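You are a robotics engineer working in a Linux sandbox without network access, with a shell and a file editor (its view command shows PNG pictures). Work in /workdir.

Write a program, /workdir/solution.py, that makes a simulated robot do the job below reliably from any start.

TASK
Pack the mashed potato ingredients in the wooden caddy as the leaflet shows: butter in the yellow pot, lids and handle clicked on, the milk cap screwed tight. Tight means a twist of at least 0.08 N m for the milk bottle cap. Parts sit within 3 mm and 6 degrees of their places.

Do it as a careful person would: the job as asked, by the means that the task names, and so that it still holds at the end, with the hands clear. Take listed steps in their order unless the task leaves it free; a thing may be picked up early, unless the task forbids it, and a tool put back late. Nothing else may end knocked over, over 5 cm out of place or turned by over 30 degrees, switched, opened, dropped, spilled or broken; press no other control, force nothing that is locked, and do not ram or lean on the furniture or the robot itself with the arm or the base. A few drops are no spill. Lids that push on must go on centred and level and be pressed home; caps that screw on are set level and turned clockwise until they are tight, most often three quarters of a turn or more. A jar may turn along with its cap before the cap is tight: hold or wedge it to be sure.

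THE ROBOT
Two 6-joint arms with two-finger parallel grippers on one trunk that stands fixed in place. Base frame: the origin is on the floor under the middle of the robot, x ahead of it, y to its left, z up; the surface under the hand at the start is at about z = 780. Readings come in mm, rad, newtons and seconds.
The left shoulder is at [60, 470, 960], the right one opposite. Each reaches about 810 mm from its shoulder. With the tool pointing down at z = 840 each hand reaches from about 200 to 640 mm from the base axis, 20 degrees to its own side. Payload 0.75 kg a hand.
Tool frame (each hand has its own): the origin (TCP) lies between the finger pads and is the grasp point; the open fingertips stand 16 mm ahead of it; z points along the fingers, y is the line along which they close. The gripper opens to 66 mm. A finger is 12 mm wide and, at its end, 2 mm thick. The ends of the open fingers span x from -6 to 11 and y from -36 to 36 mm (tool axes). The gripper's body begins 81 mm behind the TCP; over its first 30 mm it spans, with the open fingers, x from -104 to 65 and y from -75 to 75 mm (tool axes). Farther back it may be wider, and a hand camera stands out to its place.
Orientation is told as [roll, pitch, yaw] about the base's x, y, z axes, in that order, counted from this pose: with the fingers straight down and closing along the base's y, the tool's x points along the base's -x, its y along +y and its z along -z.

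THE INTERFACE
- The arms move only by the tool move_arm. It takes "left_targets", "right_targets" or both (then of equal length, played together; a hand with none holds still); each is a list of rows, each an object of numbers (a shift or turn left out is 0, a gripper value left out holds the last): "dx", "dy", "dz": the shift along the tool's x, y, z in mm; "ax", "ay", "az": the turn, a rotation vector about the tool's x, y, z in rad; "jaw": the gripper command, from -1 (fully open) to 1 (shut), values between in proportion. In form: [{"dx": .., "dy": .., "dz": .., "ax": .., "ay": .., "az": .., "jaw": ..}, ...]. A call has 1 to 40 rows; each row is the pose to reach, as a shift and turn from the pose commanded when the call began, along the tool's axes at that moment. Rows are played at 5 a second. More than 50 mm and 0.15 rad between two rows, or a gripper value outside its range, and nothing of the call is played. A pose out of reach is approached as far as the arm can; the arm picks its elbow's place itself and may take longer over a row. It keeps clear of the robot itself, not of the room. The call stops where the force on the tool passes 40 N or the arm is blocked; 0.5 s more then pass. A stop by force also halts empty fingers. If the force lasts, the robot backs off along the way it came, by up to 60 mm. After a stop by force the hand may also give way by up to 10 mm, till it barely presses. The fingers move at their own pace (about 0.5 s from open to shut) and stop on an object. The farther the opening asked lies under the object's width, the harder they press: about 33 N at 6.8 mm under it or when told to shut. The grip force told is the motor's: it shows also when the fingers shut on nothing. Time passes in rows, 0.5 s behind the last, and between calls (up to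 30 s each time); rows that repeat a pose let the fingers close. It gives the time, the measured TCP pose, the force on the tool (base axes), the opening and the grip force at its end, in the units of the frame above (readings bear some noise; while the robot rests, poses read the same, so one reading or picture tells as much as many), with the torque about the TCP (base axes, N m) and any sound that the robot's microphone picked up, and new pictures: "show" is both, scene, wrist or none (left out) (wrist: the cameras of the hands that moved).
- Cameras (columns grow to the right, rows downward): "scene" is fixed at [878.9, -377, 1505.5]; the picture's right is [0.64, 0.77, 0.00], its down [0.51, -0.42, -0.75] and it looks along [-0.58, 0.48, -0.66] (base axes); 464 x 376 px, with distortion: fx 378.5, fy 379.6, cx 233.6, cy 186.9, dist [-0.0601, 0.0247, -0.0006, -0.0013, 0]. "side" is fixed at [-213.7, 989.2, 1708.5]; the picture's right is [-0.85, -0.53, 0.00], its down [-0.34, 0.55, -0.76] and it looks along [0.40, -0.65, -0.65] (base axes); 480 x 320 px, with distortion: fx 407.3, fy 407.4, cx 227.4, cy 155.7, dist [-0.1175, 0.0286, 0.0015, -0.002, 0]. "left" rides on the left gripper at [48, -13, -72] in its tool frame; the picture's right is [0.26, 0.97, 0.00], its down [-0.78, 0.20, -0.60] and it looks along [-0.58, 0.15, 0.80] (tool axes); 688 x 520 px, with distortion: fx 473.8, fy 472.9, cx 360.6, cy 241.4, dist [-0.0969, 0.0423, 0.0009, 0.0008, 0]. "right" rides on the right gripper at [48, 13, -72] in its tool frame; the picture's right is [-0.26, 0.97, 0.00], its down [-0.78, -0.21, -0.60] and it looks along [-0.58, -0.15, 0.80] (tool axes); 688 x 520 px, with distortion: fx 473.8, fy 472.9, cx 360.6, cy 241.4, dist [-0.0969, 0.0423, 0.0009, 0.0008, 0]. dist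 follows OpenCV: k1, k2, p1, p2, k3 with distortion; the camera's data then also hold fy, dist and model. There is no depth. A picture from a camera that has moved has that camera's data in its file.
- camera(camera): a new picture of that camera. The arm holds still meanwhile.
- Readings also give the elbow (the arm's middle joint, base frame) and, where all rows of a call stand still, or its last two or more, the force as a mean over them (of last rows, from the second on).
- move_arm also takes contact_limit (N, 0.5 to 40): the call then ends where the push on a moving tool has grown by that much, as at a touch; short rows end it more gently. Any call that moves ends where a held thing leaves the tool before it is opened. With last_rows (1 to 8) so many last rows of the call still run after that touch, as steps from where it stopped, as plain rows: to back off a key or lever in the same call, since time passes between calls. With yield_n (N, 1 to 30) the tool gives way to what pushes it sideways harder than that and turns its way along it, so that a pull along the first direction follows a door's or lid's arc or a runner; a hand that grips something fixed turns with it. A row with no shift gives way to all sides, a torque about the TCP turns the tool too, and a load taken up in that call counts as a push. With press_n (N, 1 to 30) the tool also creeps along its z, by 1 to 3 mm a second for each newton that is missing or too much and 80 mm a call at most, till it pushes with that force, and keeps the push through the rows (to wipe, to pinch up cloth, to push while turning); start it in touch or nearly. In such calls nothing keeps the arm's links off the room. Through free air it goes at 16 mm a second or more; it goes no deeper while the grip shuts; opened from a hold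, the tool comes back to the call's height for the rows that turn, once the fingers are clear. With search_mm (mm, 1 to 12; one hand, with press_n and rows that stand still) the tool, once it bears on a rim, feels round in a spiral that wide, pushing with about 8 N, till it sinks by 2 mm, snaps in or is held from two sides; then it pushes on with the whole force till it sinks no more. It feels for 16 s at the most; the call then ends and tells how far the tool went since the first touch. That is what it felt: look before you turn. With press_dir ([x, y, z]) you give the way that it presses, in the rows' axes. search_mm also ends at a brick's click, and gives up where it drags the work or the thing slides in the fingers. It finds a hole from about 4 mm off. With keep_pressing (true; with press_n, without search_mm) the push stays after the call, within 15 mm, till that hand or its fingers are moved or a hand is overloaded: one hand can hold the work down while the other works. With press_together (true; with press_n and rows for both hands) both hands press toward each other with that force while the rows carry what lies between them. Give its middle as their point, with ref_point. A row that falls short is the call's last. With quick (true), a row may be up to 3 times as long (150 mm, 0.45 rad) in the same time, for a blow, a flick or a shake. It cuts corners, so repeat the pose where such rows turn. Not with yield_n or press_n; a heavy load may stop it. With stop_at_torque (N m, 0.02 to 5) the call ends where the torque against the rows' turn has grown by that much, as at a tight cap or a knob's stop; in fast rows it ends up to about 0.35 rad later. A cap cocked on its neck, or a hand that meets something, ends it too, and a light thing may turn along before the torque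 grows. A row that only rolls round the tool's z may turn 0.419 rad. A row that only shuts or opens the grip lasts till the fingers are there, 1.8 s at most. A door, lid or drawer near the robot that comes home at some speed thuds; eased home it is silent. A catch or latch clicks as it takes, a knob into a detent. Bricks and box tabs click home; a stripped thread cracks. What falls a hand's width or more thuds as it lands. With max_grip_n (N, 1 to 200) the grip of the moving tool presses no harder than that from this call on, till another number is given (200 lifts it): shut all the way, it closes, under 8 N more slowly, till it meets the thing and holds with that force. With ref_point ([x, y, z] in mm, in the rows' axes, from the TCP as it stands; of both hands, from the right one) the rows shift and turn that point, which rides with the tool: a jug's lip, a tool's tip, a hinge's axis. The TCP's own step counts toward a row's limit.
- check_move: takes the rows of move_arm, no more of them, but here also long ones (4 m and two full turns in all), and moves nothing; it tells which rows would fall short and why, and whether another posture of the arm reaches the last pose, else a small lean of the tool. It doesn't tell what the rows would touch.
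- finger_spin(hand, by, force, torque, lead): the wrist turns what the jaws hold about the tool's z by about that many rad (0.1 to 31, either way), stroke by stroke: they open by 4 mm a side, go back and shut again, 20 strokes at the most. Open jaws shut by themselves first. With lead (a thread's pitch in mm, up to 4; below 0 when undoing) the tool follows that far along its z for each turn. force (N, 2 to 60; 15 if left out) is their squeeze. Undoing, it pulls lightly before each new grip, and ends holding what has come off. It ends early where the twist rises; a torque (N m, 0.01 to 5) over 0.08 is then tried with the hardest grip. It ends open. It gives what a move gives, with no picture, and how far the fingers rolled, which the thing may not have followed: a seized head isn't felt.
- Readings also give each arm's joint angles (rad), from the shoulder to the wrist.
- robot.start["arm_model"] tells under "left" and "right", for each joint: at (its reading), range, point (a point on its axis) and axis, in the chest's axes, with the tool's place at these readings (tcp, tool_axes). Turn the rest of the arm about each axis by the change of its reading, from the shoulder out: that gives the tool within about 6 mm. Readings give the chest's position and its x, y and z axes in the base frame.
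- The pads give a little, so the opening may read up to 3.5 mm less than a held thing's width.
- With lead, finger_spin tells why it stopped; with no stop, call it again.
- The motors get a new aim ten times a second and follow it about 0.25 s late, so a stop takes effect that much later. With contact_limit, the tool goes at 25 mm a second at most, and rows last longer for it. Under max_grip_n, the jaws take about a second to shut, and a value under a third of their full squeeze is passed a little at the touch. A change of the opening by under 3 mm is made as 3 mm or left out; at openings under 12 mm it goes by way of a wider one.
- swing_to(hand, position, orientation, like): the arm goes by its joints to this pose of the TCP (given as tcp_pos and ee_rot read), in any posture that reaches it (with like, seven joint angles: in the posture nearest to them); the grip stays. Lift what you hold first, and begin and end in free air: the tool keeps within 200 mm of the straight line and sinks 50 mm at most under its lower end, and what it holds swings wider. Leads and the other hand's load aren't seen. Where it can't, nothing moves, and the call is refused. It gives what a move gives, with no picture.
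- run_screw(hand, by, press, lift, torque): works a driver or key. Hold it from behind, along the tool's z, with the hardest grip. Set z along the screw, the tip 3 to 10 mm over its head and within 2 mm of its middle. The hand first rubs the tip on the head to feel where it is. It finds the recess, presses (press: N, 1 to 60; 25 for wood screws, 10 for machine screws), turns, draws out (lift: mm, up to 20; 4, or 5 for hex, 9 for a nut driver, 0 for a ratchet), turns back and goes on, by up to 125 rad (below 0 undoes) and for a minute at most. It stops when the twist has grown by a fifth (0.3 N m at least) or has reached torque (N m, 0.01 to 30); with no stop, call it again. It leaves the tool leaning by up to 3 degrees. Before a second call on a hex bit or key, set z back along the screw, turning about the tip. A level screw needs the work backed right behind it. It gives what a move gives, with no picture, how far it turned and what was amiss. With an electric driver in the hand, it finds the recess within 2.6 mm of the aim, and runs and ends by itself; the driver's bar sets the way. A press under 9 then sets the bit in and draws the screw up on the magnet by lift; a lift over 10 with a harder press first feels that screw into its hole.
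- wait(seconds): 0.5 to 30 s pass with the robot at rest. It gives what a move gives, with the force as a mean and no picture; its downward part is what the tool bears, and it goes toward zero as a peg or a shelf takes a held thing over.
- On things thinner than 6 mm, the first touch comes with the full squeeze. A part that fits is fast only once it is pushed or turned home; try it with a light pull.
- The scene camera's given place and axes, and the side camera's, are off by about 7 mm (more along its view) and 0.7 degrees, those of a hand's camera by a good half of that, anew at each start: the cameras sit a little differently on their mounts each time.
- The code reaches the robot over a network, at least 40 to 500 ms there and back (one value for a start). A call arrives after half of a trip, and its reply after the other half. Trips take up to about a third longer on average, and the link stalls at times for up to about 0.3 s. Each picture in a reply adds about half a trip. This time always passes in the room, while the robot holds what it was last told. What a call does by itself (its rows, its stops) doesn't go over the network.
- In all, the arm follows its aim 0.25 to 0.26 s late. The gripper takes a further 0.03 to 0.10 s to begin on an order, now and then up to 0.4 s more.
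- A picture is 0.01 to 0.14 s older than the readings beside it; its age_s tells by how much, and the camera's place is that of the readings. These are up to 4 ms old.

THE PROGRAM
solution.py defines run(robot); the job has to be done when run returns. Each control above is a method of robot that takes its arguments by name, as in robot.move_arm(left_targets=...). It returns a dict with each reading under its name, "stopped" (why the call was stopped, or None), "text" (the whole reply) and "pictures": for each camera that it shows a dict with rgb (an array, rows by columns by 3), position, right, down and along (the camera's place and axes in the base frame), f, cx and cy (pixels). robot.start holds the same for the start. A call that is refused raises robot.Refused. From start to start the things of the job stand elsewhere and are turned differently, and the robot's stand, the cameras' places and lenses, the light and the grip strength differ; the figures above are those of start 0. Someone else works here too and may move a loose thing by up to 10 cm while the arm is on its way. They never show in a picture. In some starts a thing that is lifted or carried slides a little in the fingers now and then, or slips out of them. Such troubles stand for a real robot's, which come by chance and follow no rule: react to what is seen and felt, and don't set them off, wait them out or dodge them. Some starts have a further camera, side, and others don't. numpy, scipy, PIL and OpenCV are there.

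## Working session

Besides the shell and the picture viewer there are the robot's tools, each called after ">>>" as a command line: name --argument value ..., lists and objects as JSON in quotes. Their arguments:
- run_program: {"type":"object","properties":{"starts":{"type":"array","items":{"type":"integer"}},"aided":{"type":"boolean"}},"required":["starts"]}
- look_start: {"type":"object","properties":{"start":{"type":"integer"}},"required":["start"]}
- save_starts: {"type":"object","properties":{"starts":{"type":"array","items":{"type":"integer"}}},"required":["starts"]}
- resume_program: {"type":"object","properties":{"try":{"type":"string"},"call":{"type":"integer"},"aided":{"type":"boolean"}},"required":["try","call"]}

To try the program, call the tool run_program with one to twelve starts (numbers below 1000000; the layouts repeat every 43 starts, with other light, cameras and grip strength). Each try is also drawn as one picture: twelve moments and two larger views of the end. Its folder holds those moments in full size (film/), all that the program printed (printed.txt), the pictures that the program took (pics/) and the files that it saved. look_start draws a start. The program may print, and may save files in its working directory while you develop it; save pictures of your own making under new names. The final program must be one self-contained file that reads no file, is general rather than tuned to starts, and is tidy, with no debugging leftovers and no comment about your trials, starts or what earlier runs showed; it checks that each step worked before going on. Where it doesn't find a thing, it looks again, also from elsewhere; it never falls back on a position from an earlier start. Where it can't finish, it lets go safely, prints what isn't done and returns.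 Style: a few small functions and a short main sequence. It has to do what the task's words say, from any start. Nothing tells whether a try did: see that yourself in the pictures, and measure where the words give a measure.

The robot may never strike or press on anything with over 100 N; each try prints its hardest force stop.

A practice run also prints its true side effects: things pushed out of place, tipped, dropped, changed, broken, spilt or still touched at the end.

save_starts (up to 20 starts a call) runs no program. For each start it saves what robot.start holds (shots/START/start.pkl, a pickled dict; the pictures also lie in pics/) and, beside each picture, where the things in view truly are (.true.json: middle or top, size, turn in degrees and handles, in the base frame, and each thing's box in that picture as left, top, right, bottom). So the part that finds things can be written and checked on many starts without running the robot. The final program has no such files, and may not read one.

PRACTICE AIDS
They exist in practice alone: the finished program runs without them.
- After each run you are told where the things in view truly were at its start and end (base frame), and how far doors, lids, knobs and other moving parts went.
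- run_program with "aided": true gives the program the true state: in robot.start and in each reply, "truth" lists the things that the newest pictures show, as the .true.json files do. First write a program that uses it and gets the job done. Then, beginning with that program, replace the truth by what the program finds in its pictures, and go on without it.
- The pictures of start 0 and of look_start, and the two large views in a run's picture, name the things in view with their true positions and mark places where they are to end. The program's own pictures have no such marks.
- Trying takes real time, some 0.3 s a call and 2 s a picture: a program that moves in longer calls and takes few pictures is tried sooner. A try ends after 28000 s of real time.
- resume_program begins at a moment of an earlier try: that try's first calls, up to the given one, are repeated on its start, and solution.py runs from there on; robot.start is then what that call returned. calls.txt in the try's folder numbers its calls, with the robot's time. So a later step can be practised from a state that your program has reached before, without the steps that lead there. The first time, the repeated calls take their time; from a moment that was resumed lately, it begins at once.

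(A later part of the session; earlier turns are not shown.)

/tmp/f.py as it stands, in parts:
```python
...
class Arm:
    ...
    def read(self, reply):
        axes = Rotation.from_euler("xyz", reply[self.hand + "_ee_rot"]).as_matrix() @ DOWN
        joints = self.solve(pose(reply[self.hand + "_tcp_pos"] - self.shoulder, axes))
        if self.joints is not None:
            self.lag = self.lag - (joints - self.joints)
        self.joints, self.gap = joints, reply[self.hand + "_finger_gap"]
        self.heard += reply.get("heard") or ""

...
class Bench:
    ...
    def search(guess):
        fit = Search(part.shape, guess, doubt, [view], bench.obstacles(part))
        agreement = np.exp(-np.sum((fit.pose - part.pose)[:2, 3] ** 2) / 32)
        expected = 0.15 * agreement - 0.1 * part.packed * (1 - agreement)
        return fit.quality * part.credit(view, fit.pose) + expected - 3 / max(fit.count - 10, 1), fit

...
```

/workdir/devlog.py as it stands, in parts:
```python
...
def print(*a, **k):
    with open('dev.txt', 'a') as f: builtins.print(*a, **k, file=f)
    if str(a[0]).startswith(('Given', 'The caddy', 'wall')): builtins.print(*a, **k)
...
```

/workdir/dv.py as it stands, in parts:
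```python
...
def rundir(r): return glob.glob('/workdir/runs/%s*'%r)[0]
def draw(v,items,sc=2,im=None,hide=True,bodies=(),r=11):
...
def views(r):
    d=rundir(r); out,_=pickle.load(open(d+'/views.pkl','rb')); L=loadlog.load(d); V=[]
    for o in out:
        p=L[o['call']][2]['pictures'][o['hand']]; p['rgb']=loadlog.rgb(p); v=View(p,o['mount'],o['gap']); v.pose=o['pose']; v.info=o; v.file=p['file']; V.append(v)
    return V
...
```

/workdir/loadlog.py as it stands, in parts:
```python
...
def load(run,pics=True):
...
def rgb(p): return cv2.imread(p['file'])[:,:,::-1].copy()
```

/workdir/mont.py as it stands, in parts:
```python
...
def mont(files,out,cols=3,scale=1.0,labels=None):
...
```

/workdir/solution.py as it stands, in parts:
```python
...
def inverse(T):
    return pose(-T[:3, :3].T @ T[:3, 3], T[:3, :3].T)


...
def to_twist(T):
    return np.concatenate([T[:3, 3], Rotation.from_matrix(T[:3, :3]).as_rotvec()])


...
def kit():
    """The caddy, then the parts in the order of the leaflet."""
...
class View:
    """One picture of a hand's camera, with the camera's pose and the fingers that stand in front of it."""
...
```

```bash
cd /workdir && cat > bs.py <<'E'
"""butter landing statistics from dev runs"""
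import glob,re,sys,numpy as np
num=lambda l:np.array(re.search(r'\[(.*?)\]',l).group(1).split(),float)
for f in sorted(sum((glob.glob(f'runs/{r}_start*/dev.txt') for r in sys.argv[1:]),[])):
    L=open(f).read().split('\n')
    k=[i for i,l in enumerate(L) if 'buttered' in l]
    if not k: continue
    k=k[0]
    try:
        b,p=num(L[k+1]),num(L[k+2]); head=[l for l in L[:k] if l.startswith('butter ')][-1]
        at=[l for l in L[:k] if l.strip().startswith('at ')][-1]; held=[l for l in L[:k] if 'held butter' in l][-1]
    except Exception as e: print(f,e); continue
    print(f[5:-8].ljust(15),'off %.1f'%np.hypot(*(b-p)[:2]),np.round((b-p)[:2],1),re.search(r'tilt \d+',head).group(0),at.strip()[:45],'|',held.strip()[12:])
E
python3 bs.py 044 045 055 056 057; sed -n 120,200p devlog.py; cat t_c.py; cat t_i.py; cat build.sh
```

```text
044_start11     off 5.3 [-1.9  5. ] tilt 5 at 16 [-0.9 0.6 14.9 0.2 0.1 -0.0] F [-2.8 2. | q0.79 n51 [0.5 -1.7 -0.0 -1.6 -0.9 0.2]
044_start29     off 2.0 [ 0. -2.] tilt 20 at 18 [-0.0 0.3 16.9 0.0 0.1 -0.0] F [2.5 -2. | q0.91 n53 [1.5 -1.9 -1.5 2.3 0.8 0.3]
044_start45     off 1.0 [-1.  0.] tilt 0 at 17 [-1.2 -0.6 16.8 0.0 0.0 -0.0] F [-3.3 2 | q0.83 n49 [-0.3 -0.2 -0.2 -0.5 -0.1 0.1]
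044_start48     off 3.2 [-0.9  3.1] tilt 25 at 17 [0.2 0.6 16.7 0.1 -0.1 -0.0] F [4.2 -2. | q0.83 n53 [1.1 -1.8 -1.5 -0.1 -0.4 -0.1]
044_start50     off 0.0 [0. 0.] tilt 0 at 17 [0.4 -0.5 18.5 -0.0 -0.1 -0.0] F [0.3 0 | q0.77 n49 [-0.0 -1.4 -0.8 0.1 -0.1 -0.0]
044_start51     off 2.2 [ 2. -1.] tilt 15 at 18 [0.5 -0.6 18.6 0.0 0.1 -0.0] F [2.3 -2. | q0.90 n48 [0.8 -0.9 -1.1 1.9 2.0 0.0]
044_start53     off 5.7 [-3.8  4.2] tilt 5 at 16 [-0.3 0.2 14.8 0.0 0.0 0.0] F [3.3 -4.7 | q0.84 n52 [0.4 -1.1 -1.2 -1.1 -1.3 0.2]
044_start55     off 1.0 [0. 1.] tilt 0 at 15 [0.1 0.3 17.0 -0.0 0.0 0.0] F [-0.9 0.0 | q0.84 n51 [-0.1 -0.4 -1.0 -1.2 -0.1 -0.2]
044_start57     off 3.6 [-1.9  3. ] tilt 10 at 17 [0.6 0.2 18.8 0.0 -0.0 0.0] F [-1.4 3.5 | q0.86 n54 [0.6 -1.9 -0.8 -1.7 -0.8 0.5]
044_start59     off 2.0 [ 2.  -0.1] tilt 35 at 16 [1.0 0.0 16.1 0.2 -0.1 -0.0] F [-4.0 3. | q0.82 n37 [-0.3 0.2 -2.5 0.6 0.3 -0.2]
044_start61     off 6.4 [-5.  4.] tilt 15 at 17 [0.2 -0.8 17.4 -0.0 -0.2 0.0] F [2.2 -0 | q0.85 n52 [1.0 -0.9 -1.0 0.2 -0.5 0.3]
044_start63     off 4.9 [-2.9  4. ] tilt 15 at 18 [-1.1 0.2 18.2 0.1 -0.1 0.0] F [2.2 -0. | q0.81 n52 [1.0 -1.7 -2.1 0.0 -0.4 0.3]
045_start44     off 3.2 [1. 3.] tilt 20 at 17 [0.4 0.2 15.7 0.1 -0.1 0.0] F [2.3 -2.7 | q0.83 n53 [1.5 -2.2 -1.3 0.1 -0.3 -0.1]
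045_start47     off 4.5 [-1.8  4.1] tilt 25 at 18 [-0.0 0.5 17.4 0.0 0.1 -0.0] F [3.0 -4. | q0.79 n55 [1.5 -2.9 -0.5 -0.8 -0.4 0.1]
045_start49     off 4.4 [-3.9  2. ] tilt 25 at 18 [-0.9 -0.4 19.1 -0.1 0.1 0.0] F [1.4 -1 | q0.81 n53 [0.6 -1.3 -1.3 0.2 0.0 0.2]
045_start51     off 3.2 [ 3.  -1.1] tilt 15 at 19 [1.0 -0.6 19.1 0.0 -0.2 -0.0] F [2.1 -2 | q0.92 n50 [1.1 -0.9 -0.9 1.9 1.8 0.2]
045_start54     off 3.1 [-0.9  3. ] tilt 10 at 16 [0.2 -0.7 16.5 0.2 -0.1 0.0] F [-0.4 2. | q0.82 n53 [0.9 -2.0 -1.6 -1.3 -1.0 0.3]
045_start58     off 3.1 [-0.9  3. ] tilt 15 at 16 [0.7 -0.5 17.7 -0.0 -0.2 -0.0] F [0.6 0 | q0.83 n54 [0.6 -1.8 -1.4 -1.9 -0.6 0.1]
045_start60     off 5.0 [-3.9  3.1] tilt 20 at 16 [-1.0 1.0 14.5 0.3 0.3 0.0] F [2.1 -2.4 | q0.80 n52 [1.7 -1.7 -3.1 0.1 -0.1 0.4]
045_start61     off 1.0 [0. 1.] tilt 15 at 18 [0.9 -1.1 19.0 -0.3 -0.3 -0.0] F [3.3 - | q0.87 n51 [1.1 -1.1 -1.2 0.2 -0.3 0.3]
045_start62     off 5.0 [-2.9  4.1] tilt 25 at 18 [-0.8 -0.3 18.1 -0.1 0.2 0.0] F [3.2 -4 | q0.86 n53 [1.6 -2.3 -0.8 -0.2 -0.6 0.0]
045_start64     off 2.0 [0. 2.] tilt 0 at 15 [-0.1 -0.3 14.8 0.0 0.0 0.0] F [1.3 -1. | q0.81 n51 [-0.1 -0.6 -0.8 -0.3 -0.4 -0.0]
045_start65     off 1.0 [0. 1.] tilt 15 at 17 [0.2 -0.7 18.3 -0.1 -0.1 0.0] F [0.9 -1 | q0.84 n52 [1.1 -1.1 -0.9 -0.2 -0.2 -0.1]
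045_start66     off 4.1 [-0.8  4. ] tilt 5 at 18 [0.0 -0.1 17.4 -0.2 0.3 0.0] F [-2.3 2. | q0.83 n56 [0.1 -0.6 0.7 -1.1 -0.8 0.1]
055_start100    off 3.6 [-3.  2.] tilt 10 at 17 [-0.8 0.2 17.7 0.1 0.1 0.0] F [0.5 -0.2 | q0.87 n53 [0.6 -1.4 -1.3 -1.6 -1.0 0.2]
055_start101    off 3.6 [-1.9  3. ] tilt 10 at 17 [0.4 0.5 22.0 -0.1 -0.0 0.0] F [1.1 -2. | q0.89 n53 [0.3 -1.2 -1.2 -1.5 -0.6 0.1]
055_start106    off 5.0 [0.1 5. ] tilt 25 at 16 [1.3 0.5 16.2 0.1 -0.0 0.0] F [-0.9 1.4 | q0.76 n55 [0.5 -3.4 -0.5 -2.7 -0.2 -0.1]
055_start107    off 1.0 [ 1.  -0.1] tilt 0 at 16 [0.5 0.3 16.4 -0.2 0.0 0.0] F [-2.4 1.4 | q0.84 n51 [0.1 -0.5 -0.9 -0.1 -0.7 -0.0]
055_start117    off 2.0 [0.1 2. ] tilt 0 at 14 [1.2 0.2 13.9 0.2 -0.1 -0.0] F [0.1 0.8 | q0.87 n52 [0.0 -0.7 -2.3 -0.6 -0.6 0.1]
055_start120    off 4.1 [1.1 4. ] tilt 20 at 18 [0.2 0.2 19.5 -0.0 -0.2 0.0] F [-3.7 2. | q0.84 n52 [1.2 -1.1 -1.8 0.2 -0.1 0.1]
055_start129    off 3.6 [-2.1  2.9] tilt 0 at 15 [-0.8 0.2 14.1 -0.1 0.1 -0.0] F [1.1 -2 | q0.90 n51 [-0.0 -0.6 -2.1 -1.5 -0.6 -0.1]
055_start132    off 0.0 [0. 0.] tilt 40 at 20 [0.8 0.1 18.8 -0.2 -0.2 0.0] F [5.9 -4. | q0.87 n58 [0.0 -0.8 0.9 -0.1 0.1 0.0]
055_start136    off 2.0 [2. 0.] tilt 0 at 16 [0.5 -1.2 15.6 0.0 0.2 -0.0] F [-1.2 2. | q0.79 n49 [-0.1 0.1 -1.1 -0.7 -0.1 -0.1]
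055_start138    off 3.2 [ 3. -1.] tilt 25 at 16 [1.2 -0.2 18.0 0.1 -0.3 0.0] F [0.2 0.5 | q0.92 n54 [0.9 -1.0 -5.0 1.2 1.4 -0.1]
055_start142    off 2.2 [2.  0.9] tilt 20 at 20 [0.7 -0.1 21.5 -0.1 0.1 0.0] F [2.3 2.0 | q0.89 n52 [1.0 0.6 -0.6 -1.3 1.2 -0.3]
055_start161    off 4.1 [1.1 4. ] tilt 0 at 15 [0.3 1.2 13.6 0.2 0.5 -0.0] F [1.0 -1.6 | q0.89 n48 [0.0 -1.0 -1.0 -1.5 -0.3 -0.2]
056_start110    off 2.9 [-2.   2.1] tilt 35 at 17 [-0.1 -0.8 17.3 -0.1 -0.1 -0.0] F [-1.4 | q0.86 n51 [-0.3 -0.9 -1.0 -1.4 -0.1 -0.5]
056_start112    off 5.1 [ 5.  -1.1] tilt 15 at 18 [0.1 0.9 19.3 -0.3 -0.3 -0.0] F [0.7 -0 | q0.87 n53 [0.8 -0.9 -0.8 2.2 2.0 0.2]
056_start113    off 2.0 [0. 2.] tilt 5 at 17 [-0.6 -0.2 15.4 -0.2 0.2 -0.0] F [-2.3  | q0.86 n52 [0.6 -1.4 -0.9 -1.3 -0.7 -0.1]
056_start114    off 3.1 [-0.9  3. ] tilt 15 at 16 [-0.4 -0.7 17.1 0.1 -0.0 0.0] F [-3.0 4 | q0.84 n54 [0.6 -1.5 -2.2 0.1 0.4 0.1]
056_start116    off 3.0 [0.1 3. ] tilt 15 at 16 [0.3 1.1 16.3 0.2 0.1 -0.0] F [-2.8 3.3 | q0.85 n52 [0.5 -1.3 -1.6 0.0 0.3 0.0]
056_start119    off 3.2 [-1.  3.] tilt 5 at 18 [0.2 -0.6 18.5 -0.1 -0.1 -0.0] F [-2.6  | q0.77 n53 [0.1 -0.8 -0.9 -1.0 -0.6 0.2]
056_start121    off 2.2 [-2.  1.] tilt 30 at 17 [-0.8 -0.8 17.4 -0.4 0.3 -0.0] F [-0.3  | q0.90 n53 [1.6 -1.6 -1.1 -0.6 -0.6 0.1]
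056_start122    off 4.1 [1. 4.] tilt 0 at 14 [0.8 0.4 13.8 0.2 -0.2 -0.0] F [2.9 -2. | q0.78 n52 [-0.2 -0.7 -0.9 -0.8 0.2 -0.1]
056_start123    off 6.0 [0.1 6. ] tilt 0 at 17 [0.1 0.1 18.4 -0.0 -0.1 -0.0] F [-2.6 3 | q0.89 n51 [-0.1 -0.8 -0.8 -1.6 -0.1 -0.0]
056_start135    off 2.2 [-2.  1.] tilt 25 at 17 [-0.1 -1.1 16.1 -0.4 0.0 -0.0] F [3.9 - | q0.84 n53 [0.9 -1.8 -1.0 -0.2 0.0 0.0]
056_start143    off 3.6 [-1.8  3.1] tilt 10 at 17 [0.1 -0.3 17.7 0.1 -0.1 0.0] F [-2.9 3. | q0.89 n54 [0.2 -0.7 -1.0 -1.7 -1.1 0.1]
056_start144    off 2.8 [-2.  2.] tilt 15 at 16 [-0.4 0.3 14.9 0.1 -0.0 0.0] F [2.2 -4. | q0.80 n51 [0.7 -1.6 -2.6 0.3 -0.0 0.2]
057_start131    off 3.6 [2. 3.] tilt 0 at 15 [0.5 0.6 14.8 -0.1 0.1 0.0] F [2.8 -1.4 | q0.86 n48 [-0.2 -0.8 -1.2 -0.6 0.1 -0.0]
057_start134    off 4.0 [0.1 4. ] tilt 25 at 17 [1.0 -0.6 18.6 -0.1 -0.2 0.0] F [-1.4 2 | q0.84 n53 [1.9 -2.8 -1.7 -0.5 -0.8 0.2]
057_start137    off 3.1 [-0.9  3. ] tilt 15 at 16 [-0.6 0.3 15.8 0.3 0.2 0.0] F [-3.1 3.1 | q0.85 n54 [0.9 -0.9 -1.5 0.0 0.2 -0.3]
057_start139    off 4.2 [-2.9  3. ] tilt 5 at 17 [0.4 0.3 15.6 0.3 0.1 0.0] F [-3.1 5.1  | q0.85 n53 [0.6 -1.5 -1.1 -1.5 -1.2 0.1]
057_start140    off 4.4 [-1.9  4. ] tilt 5 at 20 [-0.1 1.2 19.3 -0.0 -0.0 -0.0] F [1.0 - | q0.81 n50 [1.3 -2.3 -0.8 -1.7 -1.6 -0.0]
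057_start141    off 5.0 [-2.9  4.1] tilt 0 at 15 [0.3 0.4 15.4 0.3 0.2 0.0] F [-0.6 0.1  | q0.91 n51 [-0.0 -0.6 -0.6 -1.4 -0.6 -0.1]
057_start149    off 2.0 [0.1 2. ] tilt 25 at 17 [-1.0 -0.4 17.9 -0.0 0.1 -0.0] F [-2.2  | q0.88 n53 [0.7 -3.4 -0.0 -3.3 -0.8 -0.0]
057_start157    off 1.0 [1. 0.] tilt 20 at 18 [-0.3 0.4 18.5 0.1 0.1 -0.0] F [-2.3 3. | q0.88 n53 [1.4 -2.0 -1.5 1.9 0.6 0.3]
057_start166    off 4.2 [-0.8  4.1] tilt 0 at 18 [0.1 0.6 16.3 0.1 0.1 -0.0] F [0.5 0.9  | q0.85 n51 [0.0 -0.3 -0.4 -0.7 -0.8 -0.1]
057_start179    off 2.8 [-1.9  2. ] tilt 0 at 15 [0.5 -0.2 15.1 -0.1 -0.0 0.0] F [0.6 -1 | q0.89 n52 [0.6 -1.1 -0.6 -0.9 -1.1 0.0]
057_start186    off 5.8 [-2.9  5. ] tilt 10 at 16 [-0.7 0.6 16.6 -0.0 -0.0 0.0] F [-1.1 1 | q0.86 n53 [0.7 -1.6 -1.6 -1.3 -0.6 0.2]
057_start204    off 2.1 [1.  1.9] tilt 0 at 16 [0.2 -1.0 16.1 -0.1 0.0 0.0] F [1.9 -4. | q0.73 n50 [0.0 -0.6 -0.7 -1.1 -0.2 0.2]
    print('   ', label, fmt(np.array(twist) * DEG), 'F', fmt(arm.reply[arm.hand + '_force']), 'gap %.1f' % arm.gap, extra(arm))


def at(label, arm, goal):
    T = arm.tool @ arm.grasp
    tell(label, to_twist(inverse(pose(goal[:3, 3])) @ T @ inverse(pose(axes=levelled(T, 0)[:3, :3]))), arm)


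TRUE_NAMES = {'yellow pot': 'butter pot', 'green pot': 'celery leaves pot', 'blue pot': 'cream cheese pot', 'purple pot': 'garlic pot', 'butter': 'butter cube', 'milk bottle': 'small milk bottle', 'milk cap': 'milk bottle cap', 'salt': 'salt shaker', 'pepper': 'pepper shaker'}


def truth(bench, part):
    T = bench.arms[0].reply.get('truth', [])
    L = [t for t in T if t['name'] == 'long divider']
    name = TRUE_NAMES.get(part.name, part.name.replace(' lid', ' pot lid'))
    for t in T:
        if t['name'] == name and L:
            a = np.radians((L[0]['yaw'] + 180) % 180 - 90)
            c = turn(-a * Z) @ (np.array(t['centre']) - L[0]['centre'])
            print('    TRUE', part.name, fmt([c[0], c[1], t['foot_top_z'][0] - 792, t['foot_top_z'][1] - 792]), 'tilt', t['tilt'])


def yaws(arm):
    r = arm.call([{}], show='scene')
    T = {t['name']: t for t in r.get('truth', [])}
    print('     ', *['%s %s z%s yaw %s tilt %s;' % (n[-6:], T[n]['centre'][:2], T[n]['foot_top_z'][0] - 792, T[n]['yaw'], T[n]['tilt']) for n in ('small milk bottle', 'milk bottle cap') if n in T])


WALL = 7500
real_run, real_pack = run, pack


def run(robot):
    global pack, Bench
    robot = dev_start(robot); bench = Bench(robot); Bench = lambda robot: bench
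    def pack(bench, part, *a):
        if not part.packed: save(robot, bench, part.name)
        real_pack(bench, part, *a)
    try:
        real_run(robot)
    finally:
        dev_end(robot, bench)


WALL = 3300


def run(robot):
    robot = dev_start(robot); bench = Bench(robot)
    victim = bench.parts[2 + int(robot.start['left_tcp_pos'][0] * 10) % 2]
    def spoil(fit):
        def once(bench, arm, part):
            if part is victim and not hasattr(part, 'spoilt'):
                part.spoilt = True
                raise Trouble('test')
            fit(bench, arm, part)
        return once
    for k in FITS: FITS[k] = spoil(FITS[k])
    try:
        get_ready(bench)
        for part in bench.parts[:max(3, bench.parts.index(victim) + 1)]:
            save(robot, bench, part.name)
            pack(bench, part)
        print("The caddy has its dividers.")
    except Trouble as t:
        print("Given up", t)
    finally:
        finish(bench)
        dev_end(robot, bench)
#!/bin/bash
cd /workdir
if [ -n "$1" ]; then cat src/*.py devlog.py "$@" > solution.py; else cat src/*.py > solution.py; fi
cat src/*.py > lib.py
python3 -m py_compile solution.py && wc -l solution.py
```

```bash
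cd /workdir && cat s2.py; cat off.py | head -60; cat src/e_find.py | sed -n 1,130p
```

```text
"""s2.py RUN call [call..]: overlays for the views taken at (or just after) these calls; or RUN name:label"""
from dv import *
import sys
d=rundir(sys.argv[1]); out,_=pickle.load(open(d+'/views.pkl','rb')); L=loadlog.load(d); K={p.name:p for p in kit()}
def view(o):
    p=L[o['call']][2]['pictures'][o['hand']]; p['rgb']=loadlog.rgb(p); v=View(p,o['mount'],o['gap']); v.pose=o['pose']; return v
sel=[]
for a in sys.argv[2:]:
    if a.lstrip('-').isdigit(): sel.append(out[int(a)] if int(a)<0 else [o for o in out if o['call']>=int(a)][0])
    else: sel+=[o for o in out if any(n==a for n,T in o['items'])]
ims=[]; sc=2 if len(sel)==1 else 1
for o in sel[:9]:
    items=[(K[n].shape,T,(255,0,255) if n!='caddy' else (0,255,0)) for n,T in o['items']]
    ims.append(draw(view(o),items,sc,r=9 if sc==2 else 12)[::-1,::-1].copy())
mont(ims,'v/a.png',min(len(ims),2 if len(ims)<5 else 3),1 if len(ims)<5 else .67,[o['call'] for o in sel])
print(len(sel))
"""offline bench at a given call of a run (parts from the last checkpoint before it)"""
from dv import *
import re
def bench_at(r,call):
    d=rundir(r); L=loadlog.load(d,False)
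    f=max((f for f in glob.glob(d+'/ck_*') if int(re.findall(r'(\d+)\.pkl',f)[0])<=call),key=lambda f:int(re.findall(r'(\d+)\.pkl',f)[0]))
    st=pickle.load(open(f,'rb'))
    class R: start=st['start']; Refused=Exception
    b=Bench(R)
    for p,T in zip(b.parts,st['parts']): p.pose=T
    for a,dd in zip(b.arms,st['arms']):
        vars(a).update(dd); a.held=None; a.read(L[call][2]); a.view.mount=a.mount
    b.caddy.pose,packed,_=st['extra']
    for p,k in zip(b.parts,packed): p.packed=k
    b.views=pickle.load(open(d+'/views.pkl','rb'))[0]; b.L=L
    return b


# ---------------------------------------------------------------- finding the caddy

def climb(scores, start, doubt, rounds=7, tries=150, seed=0):
    """The pose near start that scores best, by sampling ever more narrowly from a Gaussian."""
    random, root = np.random.default_rng(seed), np.linalg.cholesky(doubt)
    middle, width = np.zeros(6), np.full(6, 1.3)
    for _ in range(rounds):
        draws = middle + width * random.normal(size=(tries, 6))
        costs = 0.002 * (draws ** 2).sum(1) - scores(start @ np.array([from_twist(root @ z) for z in draws]))
        elite = draws[np.argsort(costs)[:tries // 8]]
        middle, width = elite.mean(0), 0.7 * elite.std(0) + 0.3 * width
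    return start @ from_twist(root @ middle)


def caddy_scores(view, poses):
    """How well each pose of the caddy puts red-brown inside its outline and pale wood around it."""
    clear = view.clear()
    red = (np.clip(view.tints[..., 0], 0.2, 0.6) - 0.4) * 5 * clear
    pale = np.clip(-6 * view.tints[..., 1], 0, 1) * np.maximum(-red, 0) - np.maximum(red, 0)
    inner = np.vstack(frame((-76, 76), (-113, 113), WALL_TOP, 10) + frame((-45, 45), (-80, 80), WALL_TOP, 16))[:, :3]
    outer = np.vstack(frame((-86, 86), (-123, 123), 0, 10) + frame((-84, 84), (-121, 121), WALL_TOP, 10))[:, :3]
    body, scores = block((-81, 81), (-118, 118), (-1, WALL_TOP + 1)), []
    for T in inverse(view.pose) @ poses:
        around = outer[~body.hides(inverse(T)[:3, 3], outer)]
        scores.append(view.sample(red, apply(T, inner)).mean() + view.sample(pale, apply(T, around)).mean())
    return np.array(scores) / 2


def fit_mount(arm, views):
    """Finds how the camera sits on the hand from the fingers in its pictures."""
    for view in views:
        view.pose = arm.mount
    shape, doubt = finger_shape(views[0].gap), in_outer_frame(arm.mount, spread(3, 3, 5, 0.004, 0.004, 0.004))
    starts = [pose(arm.mount[:3, :3] @ by) for by in corners((-5, 0, 5), (-5, 0, 5), (-9, 0, 9))]
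    fits = [Fit(shape, np.eye(4), doubt, views, (), (30, 4, 2, 1, 1), T, hidden=False, tries=300) for T in starts]
    best = max(fits, key=lambda fit: fit.quality)
    arm.mount = inverse(best.pose) @ arm.mount
    for view in views:
        view.mount, view.pose = arm.mount, arm.tool @ arm.mount
    print('mount', arm.hand, '%.2f' % best.quality, fmt(arm.mount[:3, 3]))  # dev
    return best.quality > 0.6


def locate(arm, view, bodies, tries=1):
    """Corrects the view's pose by the edges of the caddy and board, and lets the arm learn from it."""
    doubt = arm.camera_doubt()
    fits = [Fit(SCENE, np.eye(4), doubt, [view], bodies, (3, 2, 1))]
    if np.trace(in_outer_frame(inverse(pose(view.pose[:3, 3] + 300 * view.pose[:3, 2])), doubt)[:3, :3]) > 12:
        for seed in range(tries):
            start = climb(partial(caddy_scores, view), np.eye(4), doubt, seed=seed)
            fits.append(Fit(SCENE, np.eye(4), doubt, [view], bodies, (10, 8, 6, 4, 3, 2, 1, 1), start))
    fit = max(fits, key=lambda fit: fit.quality)
    view.quality = fit.quality, fit.count, [round(f.quality, 2) for f in fits]  # dev
    if fit.quality < 0.56 or fit.count < 40:
        return False
    view.pose = inverse(fit.pose) @ view.pose
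    arm.learn(view.pose, fit.knowledge)
    return True


def search_caddy(view, reach=1.0, lids=()):
    """The caddy's rough pose in the frame of the view's pose, sought over that share of the table, also by its lids."""
    def scores(poses):
        own, total = inverse(view.pose) @ poses, caddy_scores(view, poses)
        for lid, point in product(lids, circle(20, 12, 3)[:, :3]):
            place = apply(lid.seat.place @ lid.place, point)
            total = total + view.sample(view.likeness(lid.colour), own[:, :3, :3] @ place + own[:, :3, 3]) / 12
        return total

    spots = product(np.arange(-208 * reach, 209 * reach, 16), np.arange(-256 * reach, 257 * reach, 16), (-0.2, 0, 0.2))
    poses = np.array([pose([x, y, 0], turn(yaw * Z)) for x, y, yaw in spots])
    return climb(scores, poses[scores(poses).argmax()], spread(8, 8, 3, 1e-4, 1e-4, 0.1), 4, 80)


def camera_pose(arm, target, distance, heading, dip):
    """The tool's pose at which the camera looks at target from that far, along a heading and so far below level."""
    along = turn(heading * Z) @ turn(dip * Y) @ X
    right = turn(heading * Z) @ Y
    camera = pose(target - distance * along, np.array([right, np.cross(along, right), along]).T)
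    return camera @ pose(axes=turn(-0.13 * X)) @ inverse(arm.mount)


# ---------------------------------------------------------------- finding the parts

def marks(part):
    """Samples of a round part that faces the camera with its x: rows of point, normal and tangent, by colour."""
    found = {"edge": []}
    for r0, z0, r1, z1, colour in part.paint:
        angles = np.arange(0, 6, np.pi / 3) if z0 == z1 else np.linspace(-0.9, 0.9, 4)
        for (r, z), angle in product(((r0, z0), (r1, z1)), angles):
            out = turn(angle * Z) @ X
            found.setdefault(colour, []).append([r * out + z * Z, unit((z1 - z0) * out + (r0 - r1) * Z), 0 * Z])
    for (r, z), angle in product(part.rims, np.arange(0, 6, np.pi / 6)):
        out, end = turn(angle * Z) @ X, float(z > part.height - 1) - float(z < 3)
        found["edge"].append([r * out + z * Z, out + end * Z, np.cross(Z, out)])
    radius, top = part.profile[1]
    for z, side in product(np.arange(6, top, 10), (1, -1)):
        found["edge"].append([[0, side * radius, z], X, Z])
    return {colour: np.array(rows, float) for colour, rows in found.items()}


def part_scores(part, views, poses):
    """How well the colours and edges in the views bear out each pose of a round part, from 0 to 1."""
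    samples = marks(part)
    sums = {colour: np.zeros((2, len(poses))) for colour in samples}
    for view in views:
        own = (inverse(view.pose) @ poses).astype(np.float32)
        chosen = view.frames(own[:, :3, 3] + own[:, :3, 2] * part.height / 2)
        feet, axes = own[chosen, :3, 3], own[chosen, :3, 2]
        across = unit(np.cross(feet, axes))
        R = np.stack([np.cross(across, axes), across, axes], axis=1)
        for colour, rows in samples.items():
            points, normals, tangents = (rows[:, k].astype(np.float32) @ R for k in range(3))
            points += feet[:, None]
            facing = (unit(points) * normals).sum(-1) < (0.25 * (colour == "edge") - 0.1)
            values, seen = view.evidence(colour, points, tangents)
            sums[colour][:, chosen] += (values * seen * facing).sum(1), (seen * facing).sum(1)
    means = [total / (count + 0.3 * len(samples[colour])) for colour, (total, count) in sums.items()]
    return np.sqrt(means[0] * np.prod(means[1:], axis=0) ** (1 / len(means[1:])))


def edge_scores(part, views, poses):
    """The same for a long part, by its edges alone."""
    edges, total, count = part.shape.edges(500 * Y)[::3].astype(np.float32), 0, 0
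    for view in views:
        own = (inverse(view.pose) @ poses).astype(np.float32)
        R = own[:, :3, :3].transpose(0, 2, 1)
        values, seen = view.evidence("edge", edges[:, :3] @ R + own[:, None, :3, 3], edges[:, 3:] @ R)
```

```bash
cd /workdir && cat src/c_view.py | sed -n 14,230p; cat dv.py | head -50
```

```text
class View:
    """One picture of a hand's camera, with the camera's pose and the fingers that stand in front of it."""

    def __init__(self, picture, mount, gap):
        self.rgb = picture["rgb"]
        self.size = np.array(self.rgb.shape[1::-1])
        self.focal = np.array([picture["f"], picture.get("fy", picture["f"])])
        self.centre = np.array([picture["cx"], picture["cy"]])
        self.lens = np.array(picture.get("dist", np.zeros(5)))
        self.pose, self.mount, self.gap = np.eye(4), mount, gap
        self.fingers = finger_shape(gap)
        self.covers, self.wood, self.mask, self.maps = [], WOOD, 1, {}
        logs = np.log(cv2.GaussianBlur(self.rgb.astype(np.float32), (0, 0), 0.7) + 30)
        grey = logs.mean(2, keepdims=True)
        self.layers = np.dstack([0.6 * grey, 2 * (logs - grey)])
        logs = np.log(cv2.pyrDown(self.rgb.astype(np.float32)) + 8)
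        self.tints = np.dstack([logs[..., ::2] - logs[..., 1:2], logs[..., 1]])

    def pixels(self, points):
        """Where points in the camera's frame fall in the picture."""
        x = points[..., :2] / np.maximum(points[..., 2:], 1e-3)
        r2 = np.minimum((x * x).sum(-1, keepdims=True), 4)
        k1, k2, p1, p2 = self.lens[:4]
        skew = 2 * (x[..., :1] * p2 + x[..., 1:] * p1)
        return (x * (1 + k1 * r2 + k2 * r2 * r2 + skew) + r2 * [p2, p1]) * self.focal + self.centre

    def frames(self, points):
        uv = self.pixels(points)
        return (points[..., 2] > 15) & ((uv > 4) & (uv < self.size - 5)).all(-1)

    def sees(self, points, bodies):
        """Which points lie in the picture, hidden neither by the fingers nor by the (shape, pose) pairs."""
        seen = self.frames(apply(inverse(self.pose), points))
        for shape, T, grown in [(self.fingers, self.pose @ inverse(self.mount), 0.7)] + [(*b, -0.4) for b in bodies]:
            back = inverse(T)
            seen[seen] = ~shape.hides(apply(back, self.pose[:3, 3]), apply(back, points[seen]), grown)
        return seen

    def shown(self, shape, T, bodies):
        """The edge samples of a shape that are to be seen."""
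        edges = shape.edges(apply(inverse(T), self.pose[:3, 3]))
        return edges[self.sees(apply(T, edges[:, :3]), [(shape, T), *bodies])]

    def cells(self, points):
        """Rows and columns, in the maps of half size, of points in the camera's frame."""
        uv = np.clip(self.pixels(points) / 2 + 0.5, 0, self.size / 2 - 1).astype(int)
        return uv[..., 1], uv[..., 0]

    def sample(self, layer, points):
        return layer[self.cells(points)] * self.frames(points)

    def clear(self, bodies=()):
        """A map of half size: 0 where the fingers or the (shape, pose) pairs are, else 1."""
        mask = np.ones(self.tints.shape[:2], np.uint8)
        for shape, T in [(self.fingers, self.pose @ inverse(self.mount)), *bodies]:
            for solid in shape.solids:
                points = apply(inverse(self.pose) @ T, solid.dots(15) if shape is self.fingers else solid.corners)
                points = points[points[:, 2] > np.maximum(np.hypot(*points[:, :2].T) / 2, 5)]
                if len(points) > 2:
                    cv2.fillConvexPoly(mask, cv2.convexHull((self.pixels(points) / 2).astype(np.int32)), 0)
        return cv2.erode(mask, np.ones((3, 3), np.uint8))

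    @cached_property
    def edge_maps(self):
        """Maps of half size that tell, for eight directions, whether an edge that runs that way is near."""
        dx, dy = (cv2.Sobel(self.layers, -1, k, 1 - k, scale=0.25) for k in (1, 0))
        whole, maps = np.linalg.norm(np.dstack([dx, dy]), axis=2), []
        for angle in np.arange(8) * np.pi / 8:
            slope = np.linalg.norm(dy * np.float32(np.cos(angle)) - dx * np.float32(np.sin(angle)), axis=2)
            strong = np.clip(slope / 0.06 - 0.25, 0, 1) * (slope > 0.9 * whole)
            maps.append(cv2.pyrDown(cv2.dilate(cv2.blur(strong, (2, 2)), np.ones((5, 5), np.uint8))))
        return np.array(maps)

    def evidence(self, colour, points, tangents):
        """How much the picture has of a colour, or of an "edge" along the tangents, at points; and which it shows."""
        cells = self.cells(points)
        seen = self.frames(points) * self.mask[cells]
        if colour == "edge":
            along = tangents[..., :2] * points[..., 2:] - points[..., :2] * tangents[..., 2:]
            ways = np.round(np.arctan2(along[..., 1], along[..., 0]) * 8 / np.pi).astype(int) % 8
            return self.edge_maps[(ways, *cells)], seen
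        return self.likeness(colour)[cells], seen

    def likeness(self, colour):
        """A map of half size that tells, from 0 to 1, where the picture has that colour."""
        if colour not in self.maps:
            middle, width = COLOURS[colour]
            self.maps[colour] = np.exp(-0.5 * (((self.tints - self.wood - middle) / width) ** 2).sum(2))
        return self.maps[colour]

    def balance(self, bodies):
        """Takes the board's colour as the measure for all others, if enough of it shows."""
        spots = corners(range(-105, 170, 15), [y for y in range(-410, 411, 15) if abs(y) > 140], [0])
        spots = spots[self.sees(spots, bodies)]
        tints = self.tints[self.cells(apply(inverse(self.pose), spots))]
        tints = tints[(np.abs(tints - WOOD) < (0.2, 0.22, 0.7)).all(1)]
        if len(tints) > 40:
            self.wood = np.median(tints, axis=0)

    def outline(self, T, edges):
        """Pixels and normals of edge samples whose frame is T, seen from the camera."""
        points = apply(T, edges[:, :3])
        uv = self.pixels(points)
        along = unit(self.pixels(points + 0.1 * edges[:, 3:] @ T[:3, :3].T) - uv)
        return uv, along[:, ::-1] * [1, -1]

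    def steps(self, uv, normals, reach):
        """The five strongest steps of colour along each normal: their offsets and strengths."""
        offsets = np.arange(-reach - 2, reach + 3)
        profile = 0
        for aside in range(-2, 3):
            at = (uv[:, None] + offsets[:, None] * normals[:, None] + aside * normals[:, None, ::-1] * [1, -1])
            profile += cv2.remap(self.layers, at.astype(np.float32), None, cv2.INTER_LINEAR,
                                 borderMode=cv2.BORDER_REPLICATE) / 5
        slope = np.linalg.norm(profile[:, 2:] - profile[:, :-2], axis=2)
        a, b, c = slope[:, :-2], slope[:, 1:-1], slope[:, 2:]
        peaks = np.where((b >= a) & (b > c), b, 0)
        exact = offsets[2:-2] + np.clip(0.5 * (a - c) / np.minimum(a - 2 * b + c, -1e-6), -0.5, 0.5)
        best = np.argsort(-peaks, axis=1)[:, :5]
        return np.take_along_axis(exact, best, 1), np.take_along_axis(peaks, best, 1)


class Match:
    """The edges of a shape that one view shows, with the steps of colour near them."""

    def __init__(self, view, shape, T, bodies, width, hidden=True):
        edges = view.shown(shape, T, bodies) if hidden else np.vstack(shape.lines)
        edges = edges[view.frames(apply(inverse(view.pose) @ T, edges[:, :3]))]
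        self.view, self.points = view, edges[:, :3]
        if len(edges):
            self.uv, self.normals = view.outline(inverse(view.pose) @ T, edges)
            self.offsets, self.strengths = view.steps(self.uv, self.normals, int(2 + 1.8 * width))

    def misses(self, T):
        """The Jacobian for a twist in the shape's frame, and the ways (pixels) to the steps with their weights."""
        own = inverse(self.view.pose) @ T
        points = apply(own, self.points)
        uv = self.view.pixels(points)
        gradient = np.stack([((self.view.pixels(points + 0.01 * axis) - uv) * self.normals).sum(1) * 100
                             for axis in own[:3, :3].T], axis=1)
        misses = self.offsets - ((uv - self.uv) * self.normals).sum(1, keepdims=True)
        return np.c_[gradient, np.cross(self.points, gradient)], misses, np.minimum(self.strengths / 0.1, 1) ** 2


def descend(J, misses, weights, twists, middle, prior, width):
    """One step of a robust fit from each twist: the new twists, the old ones' merits and what the edges tell."""
    misses = misses - (twists @ J.T)[..., None]
    merits = weights * np.exp(-0.5 * (misses / width) ** 2)
    misses, merits = np.take_along_axis(misses, merits.argmax(2)[..., None], 2)[..., 0], merits.max(2)
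    weighted = J.T * (merits / (width ** 2 + 2 * misses ** 2))[:, None]
    pull = weighted @ misses[..., None] + prior @ (middle - twists)[..., None]
    return twists + np.linalg.solve(weighted @ J + prior, pull)[..., 0], merits.mean(1), weighted @ J


class Fit:
    """The pose near a guess at which a shape's edges best lie on those of the views; widths are in pixels."""

    def __init__(self, shape, guess, doubt, views, bodies=(), widths=(4, 2, 1), start=None, hidden=True, tries=0):
        self.pose, prior = guess if start is None else start, np.linalg.inv(doubt)
        self.count, self.quality, self.knowledge = 0, 0.0, np.zeros((6, 6))
        for k, width in enumerate(widths):
            matches = [Match(view, shape, self.pose, list(bodies) + view.covers, width, hidden) for view in views]
            matches = [match for match in matches if len(match.points)]
            if not matches:
                break
            rows = list(map(np.concatenate, zip(*(match.misses(self.pose) for match in matches))))
            twists, narrowing = np.zeros((1, 6)), [width] * 4
            if tries and k == 0:
                twists = np.random.default_rng(0).multivariate_normal(twists[0], doubt, tries)
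                narrowing = np.geomspace(max(width / 3, 2), widths[-1], 8)
            for near in narrowing:
                twists, merits, told = descend(*rows, twists, to_twist(inverse(self.pose) @ guess), prior, near)
            best = np.argmax(merits - 0.003 * ((twists @ prior) * twists).sum(1))
            self.pose = self.pose @ from_twist(twists[best])
            self.count, self.quality, self.knowledge = len(rows[0]), merits[best], told[best]


class Search(Fit):
    """A fit from many starts, up to nearly twice that many mm off the guess."""

    def __init__(self, shape, guess, doubt, views, bodies, reach=6):
        scale = views[0].focal[0] / np.linalg.norm((guess - views[0].pose)[:3, 3])
        widths = np.maximum(scale * np.array([reach, 1.5, 0.9, 0.55]), 1)
        super().__init__(shape, guess, doubt, views, bodies, widths, tries=3 * reach ** 2)
        self.found = self.quality > 0.5 and self.count > 15
import pickle, glob, numpy as np, cv2
from lib import *
import loadlog
from mont import mont
np.set_printoptions(suppress=True,precision=2,linewidth=170)
def rundir(r): return glob.glob('/workdir/runs/%s*'%r)[0]
def draw(v,items,sc=2,im=None,hide=True,bodies=(),r=11):
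    if im is None: im=cv2.resize((255*(v.rgb[:,:,::-1]/255.)**0.75).astype(np.uint8),None,fx=sc,fy=sc,interpolation=cv2.INTER_CUBIC)
    for it in items:
        shape,T=it[:2]; col=it[2] if len(it)>2 else (0,255,0)
        E=shape.edges(apply(inverse(T),v.pose[:3,3])); P=apply(T,E[:,:3])
        P=P[v.sees(P,[(shape,T)]+list(bodies))] if hide else P[v.frames(apply(inverse(v.pose),P))]
        for u in (v.pixels(apply(inverse(v.pose),P))+.5)*sc-.5:
            cv2.circle(im,tuple((u*16).round().astype(int)),r,col,-1,cv2.LINE_AA,4)
    return im
def crop(v,im,p,half,sc=2):
    u=((v.pixels(apply(inverse(v.pose),np.array([p],float)))[0]+.5)*sc).astype(int)
    im=cv2.copyMakeBorder(im,*[half+2000]*4,cv2.BORDER_CONSTANT)
    u=np.clip(u,-1990,3000)+2000
    return im[u[1]:u[1]+2*half,u[0]:u[0]+2*half]
def ray(v,uv):
    K=np.array([[v.focal[0],0,v.centre[0]],[0,v.focal[1],v.centre[1]],[0,0,1]])
    x=cv2.undistortPoints(np.array(uv,float).reshape(1,1,2),K,v.lens)[0,0]
    return v.pose[:3,3],v.pose[:3,:3]@unit(np.array([*x,1]))
def onplane(v,uv,axis,val):
    o,d=ray(v,uv); return o+d*(val-o[axis])/d[axis]
def tri(obs):
    A=0;b=0
    for v,uv in obs:
        o,d=ray(v,uv); M=np.eye(3)-np.outer(d,d); A=A+M; b=b+M@o
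    return np.linalg.solve(A,b)
def views(r):
    d=rundir(r); out,_=pickle.load(open(d+'/views.pkl','rb')); L=loadlog.load(d); V=[]
    for o in out:
        p=L[o['call']][2]['pictures'][o['hand']]; p['rgb']=loadlog.rgb(p); v=View(p,o['mount'],o['gap']); v.pose=o['pose']; v.info=o; v.file=p['file']; V.append(v)
    return V
def ortho(v,T,xr,yr,sc=4,step=10,gam=0.6):
    """rectify the picture on the plane z=0 of frame T, with a labelled grid"""
    xs=np.arange(xr[0],xr[1],1/sc); ys=np.arange(yr[1],yr[0],-1/sc)
    G=np.stack([*np.meshgrid(xs,ys),np.zeros((len(ys),len(xs)))],-1)
    uv=v.pixels(apply(inverse(v.pose)@T,G)).astype(np.float32)
    im=(255*(cv2.remap(v.rgb[:,:,::-1].copy(),uv,None,cv2.INTER_CUBIC)/255.)**gam).astype(np.uint8); o=im.copy()
    for x in range(int(np.ceil(xr[0]/step))*step,xr[1],step):
        u=int((x-xr[0])*sc); cv2.line(o,(u,0),(u,len(ys)),(255,255,0),1)
    for y in range(int(np.ceil(yr[0]/step))*step,yr[1],step):
        u=int((yr[1]-y)*sc); cv2.line(o,(0,u),(len(xs),u),(255,255,0),1)
    im=cv2.addWeighted(im,.75,o,.25,0)
    for x in range(int(np.ceil(xr[0]/step))*step,xr[1],step): cv2.putText(im,str(x),(int((x-xr[0])*sc)-10,len(ys)-4),0,.38,(0,255,255),1)
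    for y in range(int(np.ceil(yr[0]/step))*step,yr[1],step): cv2.putText(im,str(y),(1,int((yr[1]-y)*sc)+4),0,.38,(0,255,255),1)
    return im
```

```bash
cd /workdir && cat > bv.py <<'E'
"""bv.py runs.. : crops of the held butter with the fit (magenta) -> v/a.png"""
from dv import *
import sys
K={p.name:p for p in kit()}; ims=[]
for r in sys.argv[1:]:
    d=rundir(r); out,_=pickle.load(open(d+'/views.pkl','rb')); L=loadlog.load(d)
    o=[o for o in out if o['held']=='butter'][-1]
    p=L[o['call']][2]['pictures'][o['hand']]; p['rgb']=loadlog.rgb(p); v=View(p,o['mount'],o['gap']); v.pose=o['pose']
    items=[(K[n].shape,T,(255,0,255)) for n,T in o['items'] if n=='butter'][-1:]
    im=draw(v,items,2,r=9); ims.append(im[::-1,::-1].copy())
    print(r,'grasp in tool',np.round(to_twist(inverse(o['grasp'])@inverse(o['pose']@inverse(o['mount']))@items[0][1])*[1,1,1,57,57,57],1), 'mount',np.round(o['mount'][:3,3],1))
mont(ims,'v/a.png',2,.55,sys.argv[1:])
E
./build.sh >/dev/null; cp final_063.py solution.py; python3 bv.py 056_start123 057_start186 056_start112 055_start132
```

```text
056_start123 grasp in tool [ 0.8 -0.1 -0.8  0.1 -1.6 -0. ] mount [ 55.3 -12.8 -78.5]
057_start186 grasp in tool [ 1.7 -0.3 -1.6 -0.1 -1.4  0.2] mount [ 46.2 -12.7 -70.8]
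056_start112 grasp in tool [ 1.2 -0.1 -0.8  0.2  3.   0.2] mount [ 55.2 -13.1 -78.5]
055_start132 grasp in tool [-0.7  0.4  0.9  0.1  0.   0. ] mount [ 47.9 -12.  -68.2]
```

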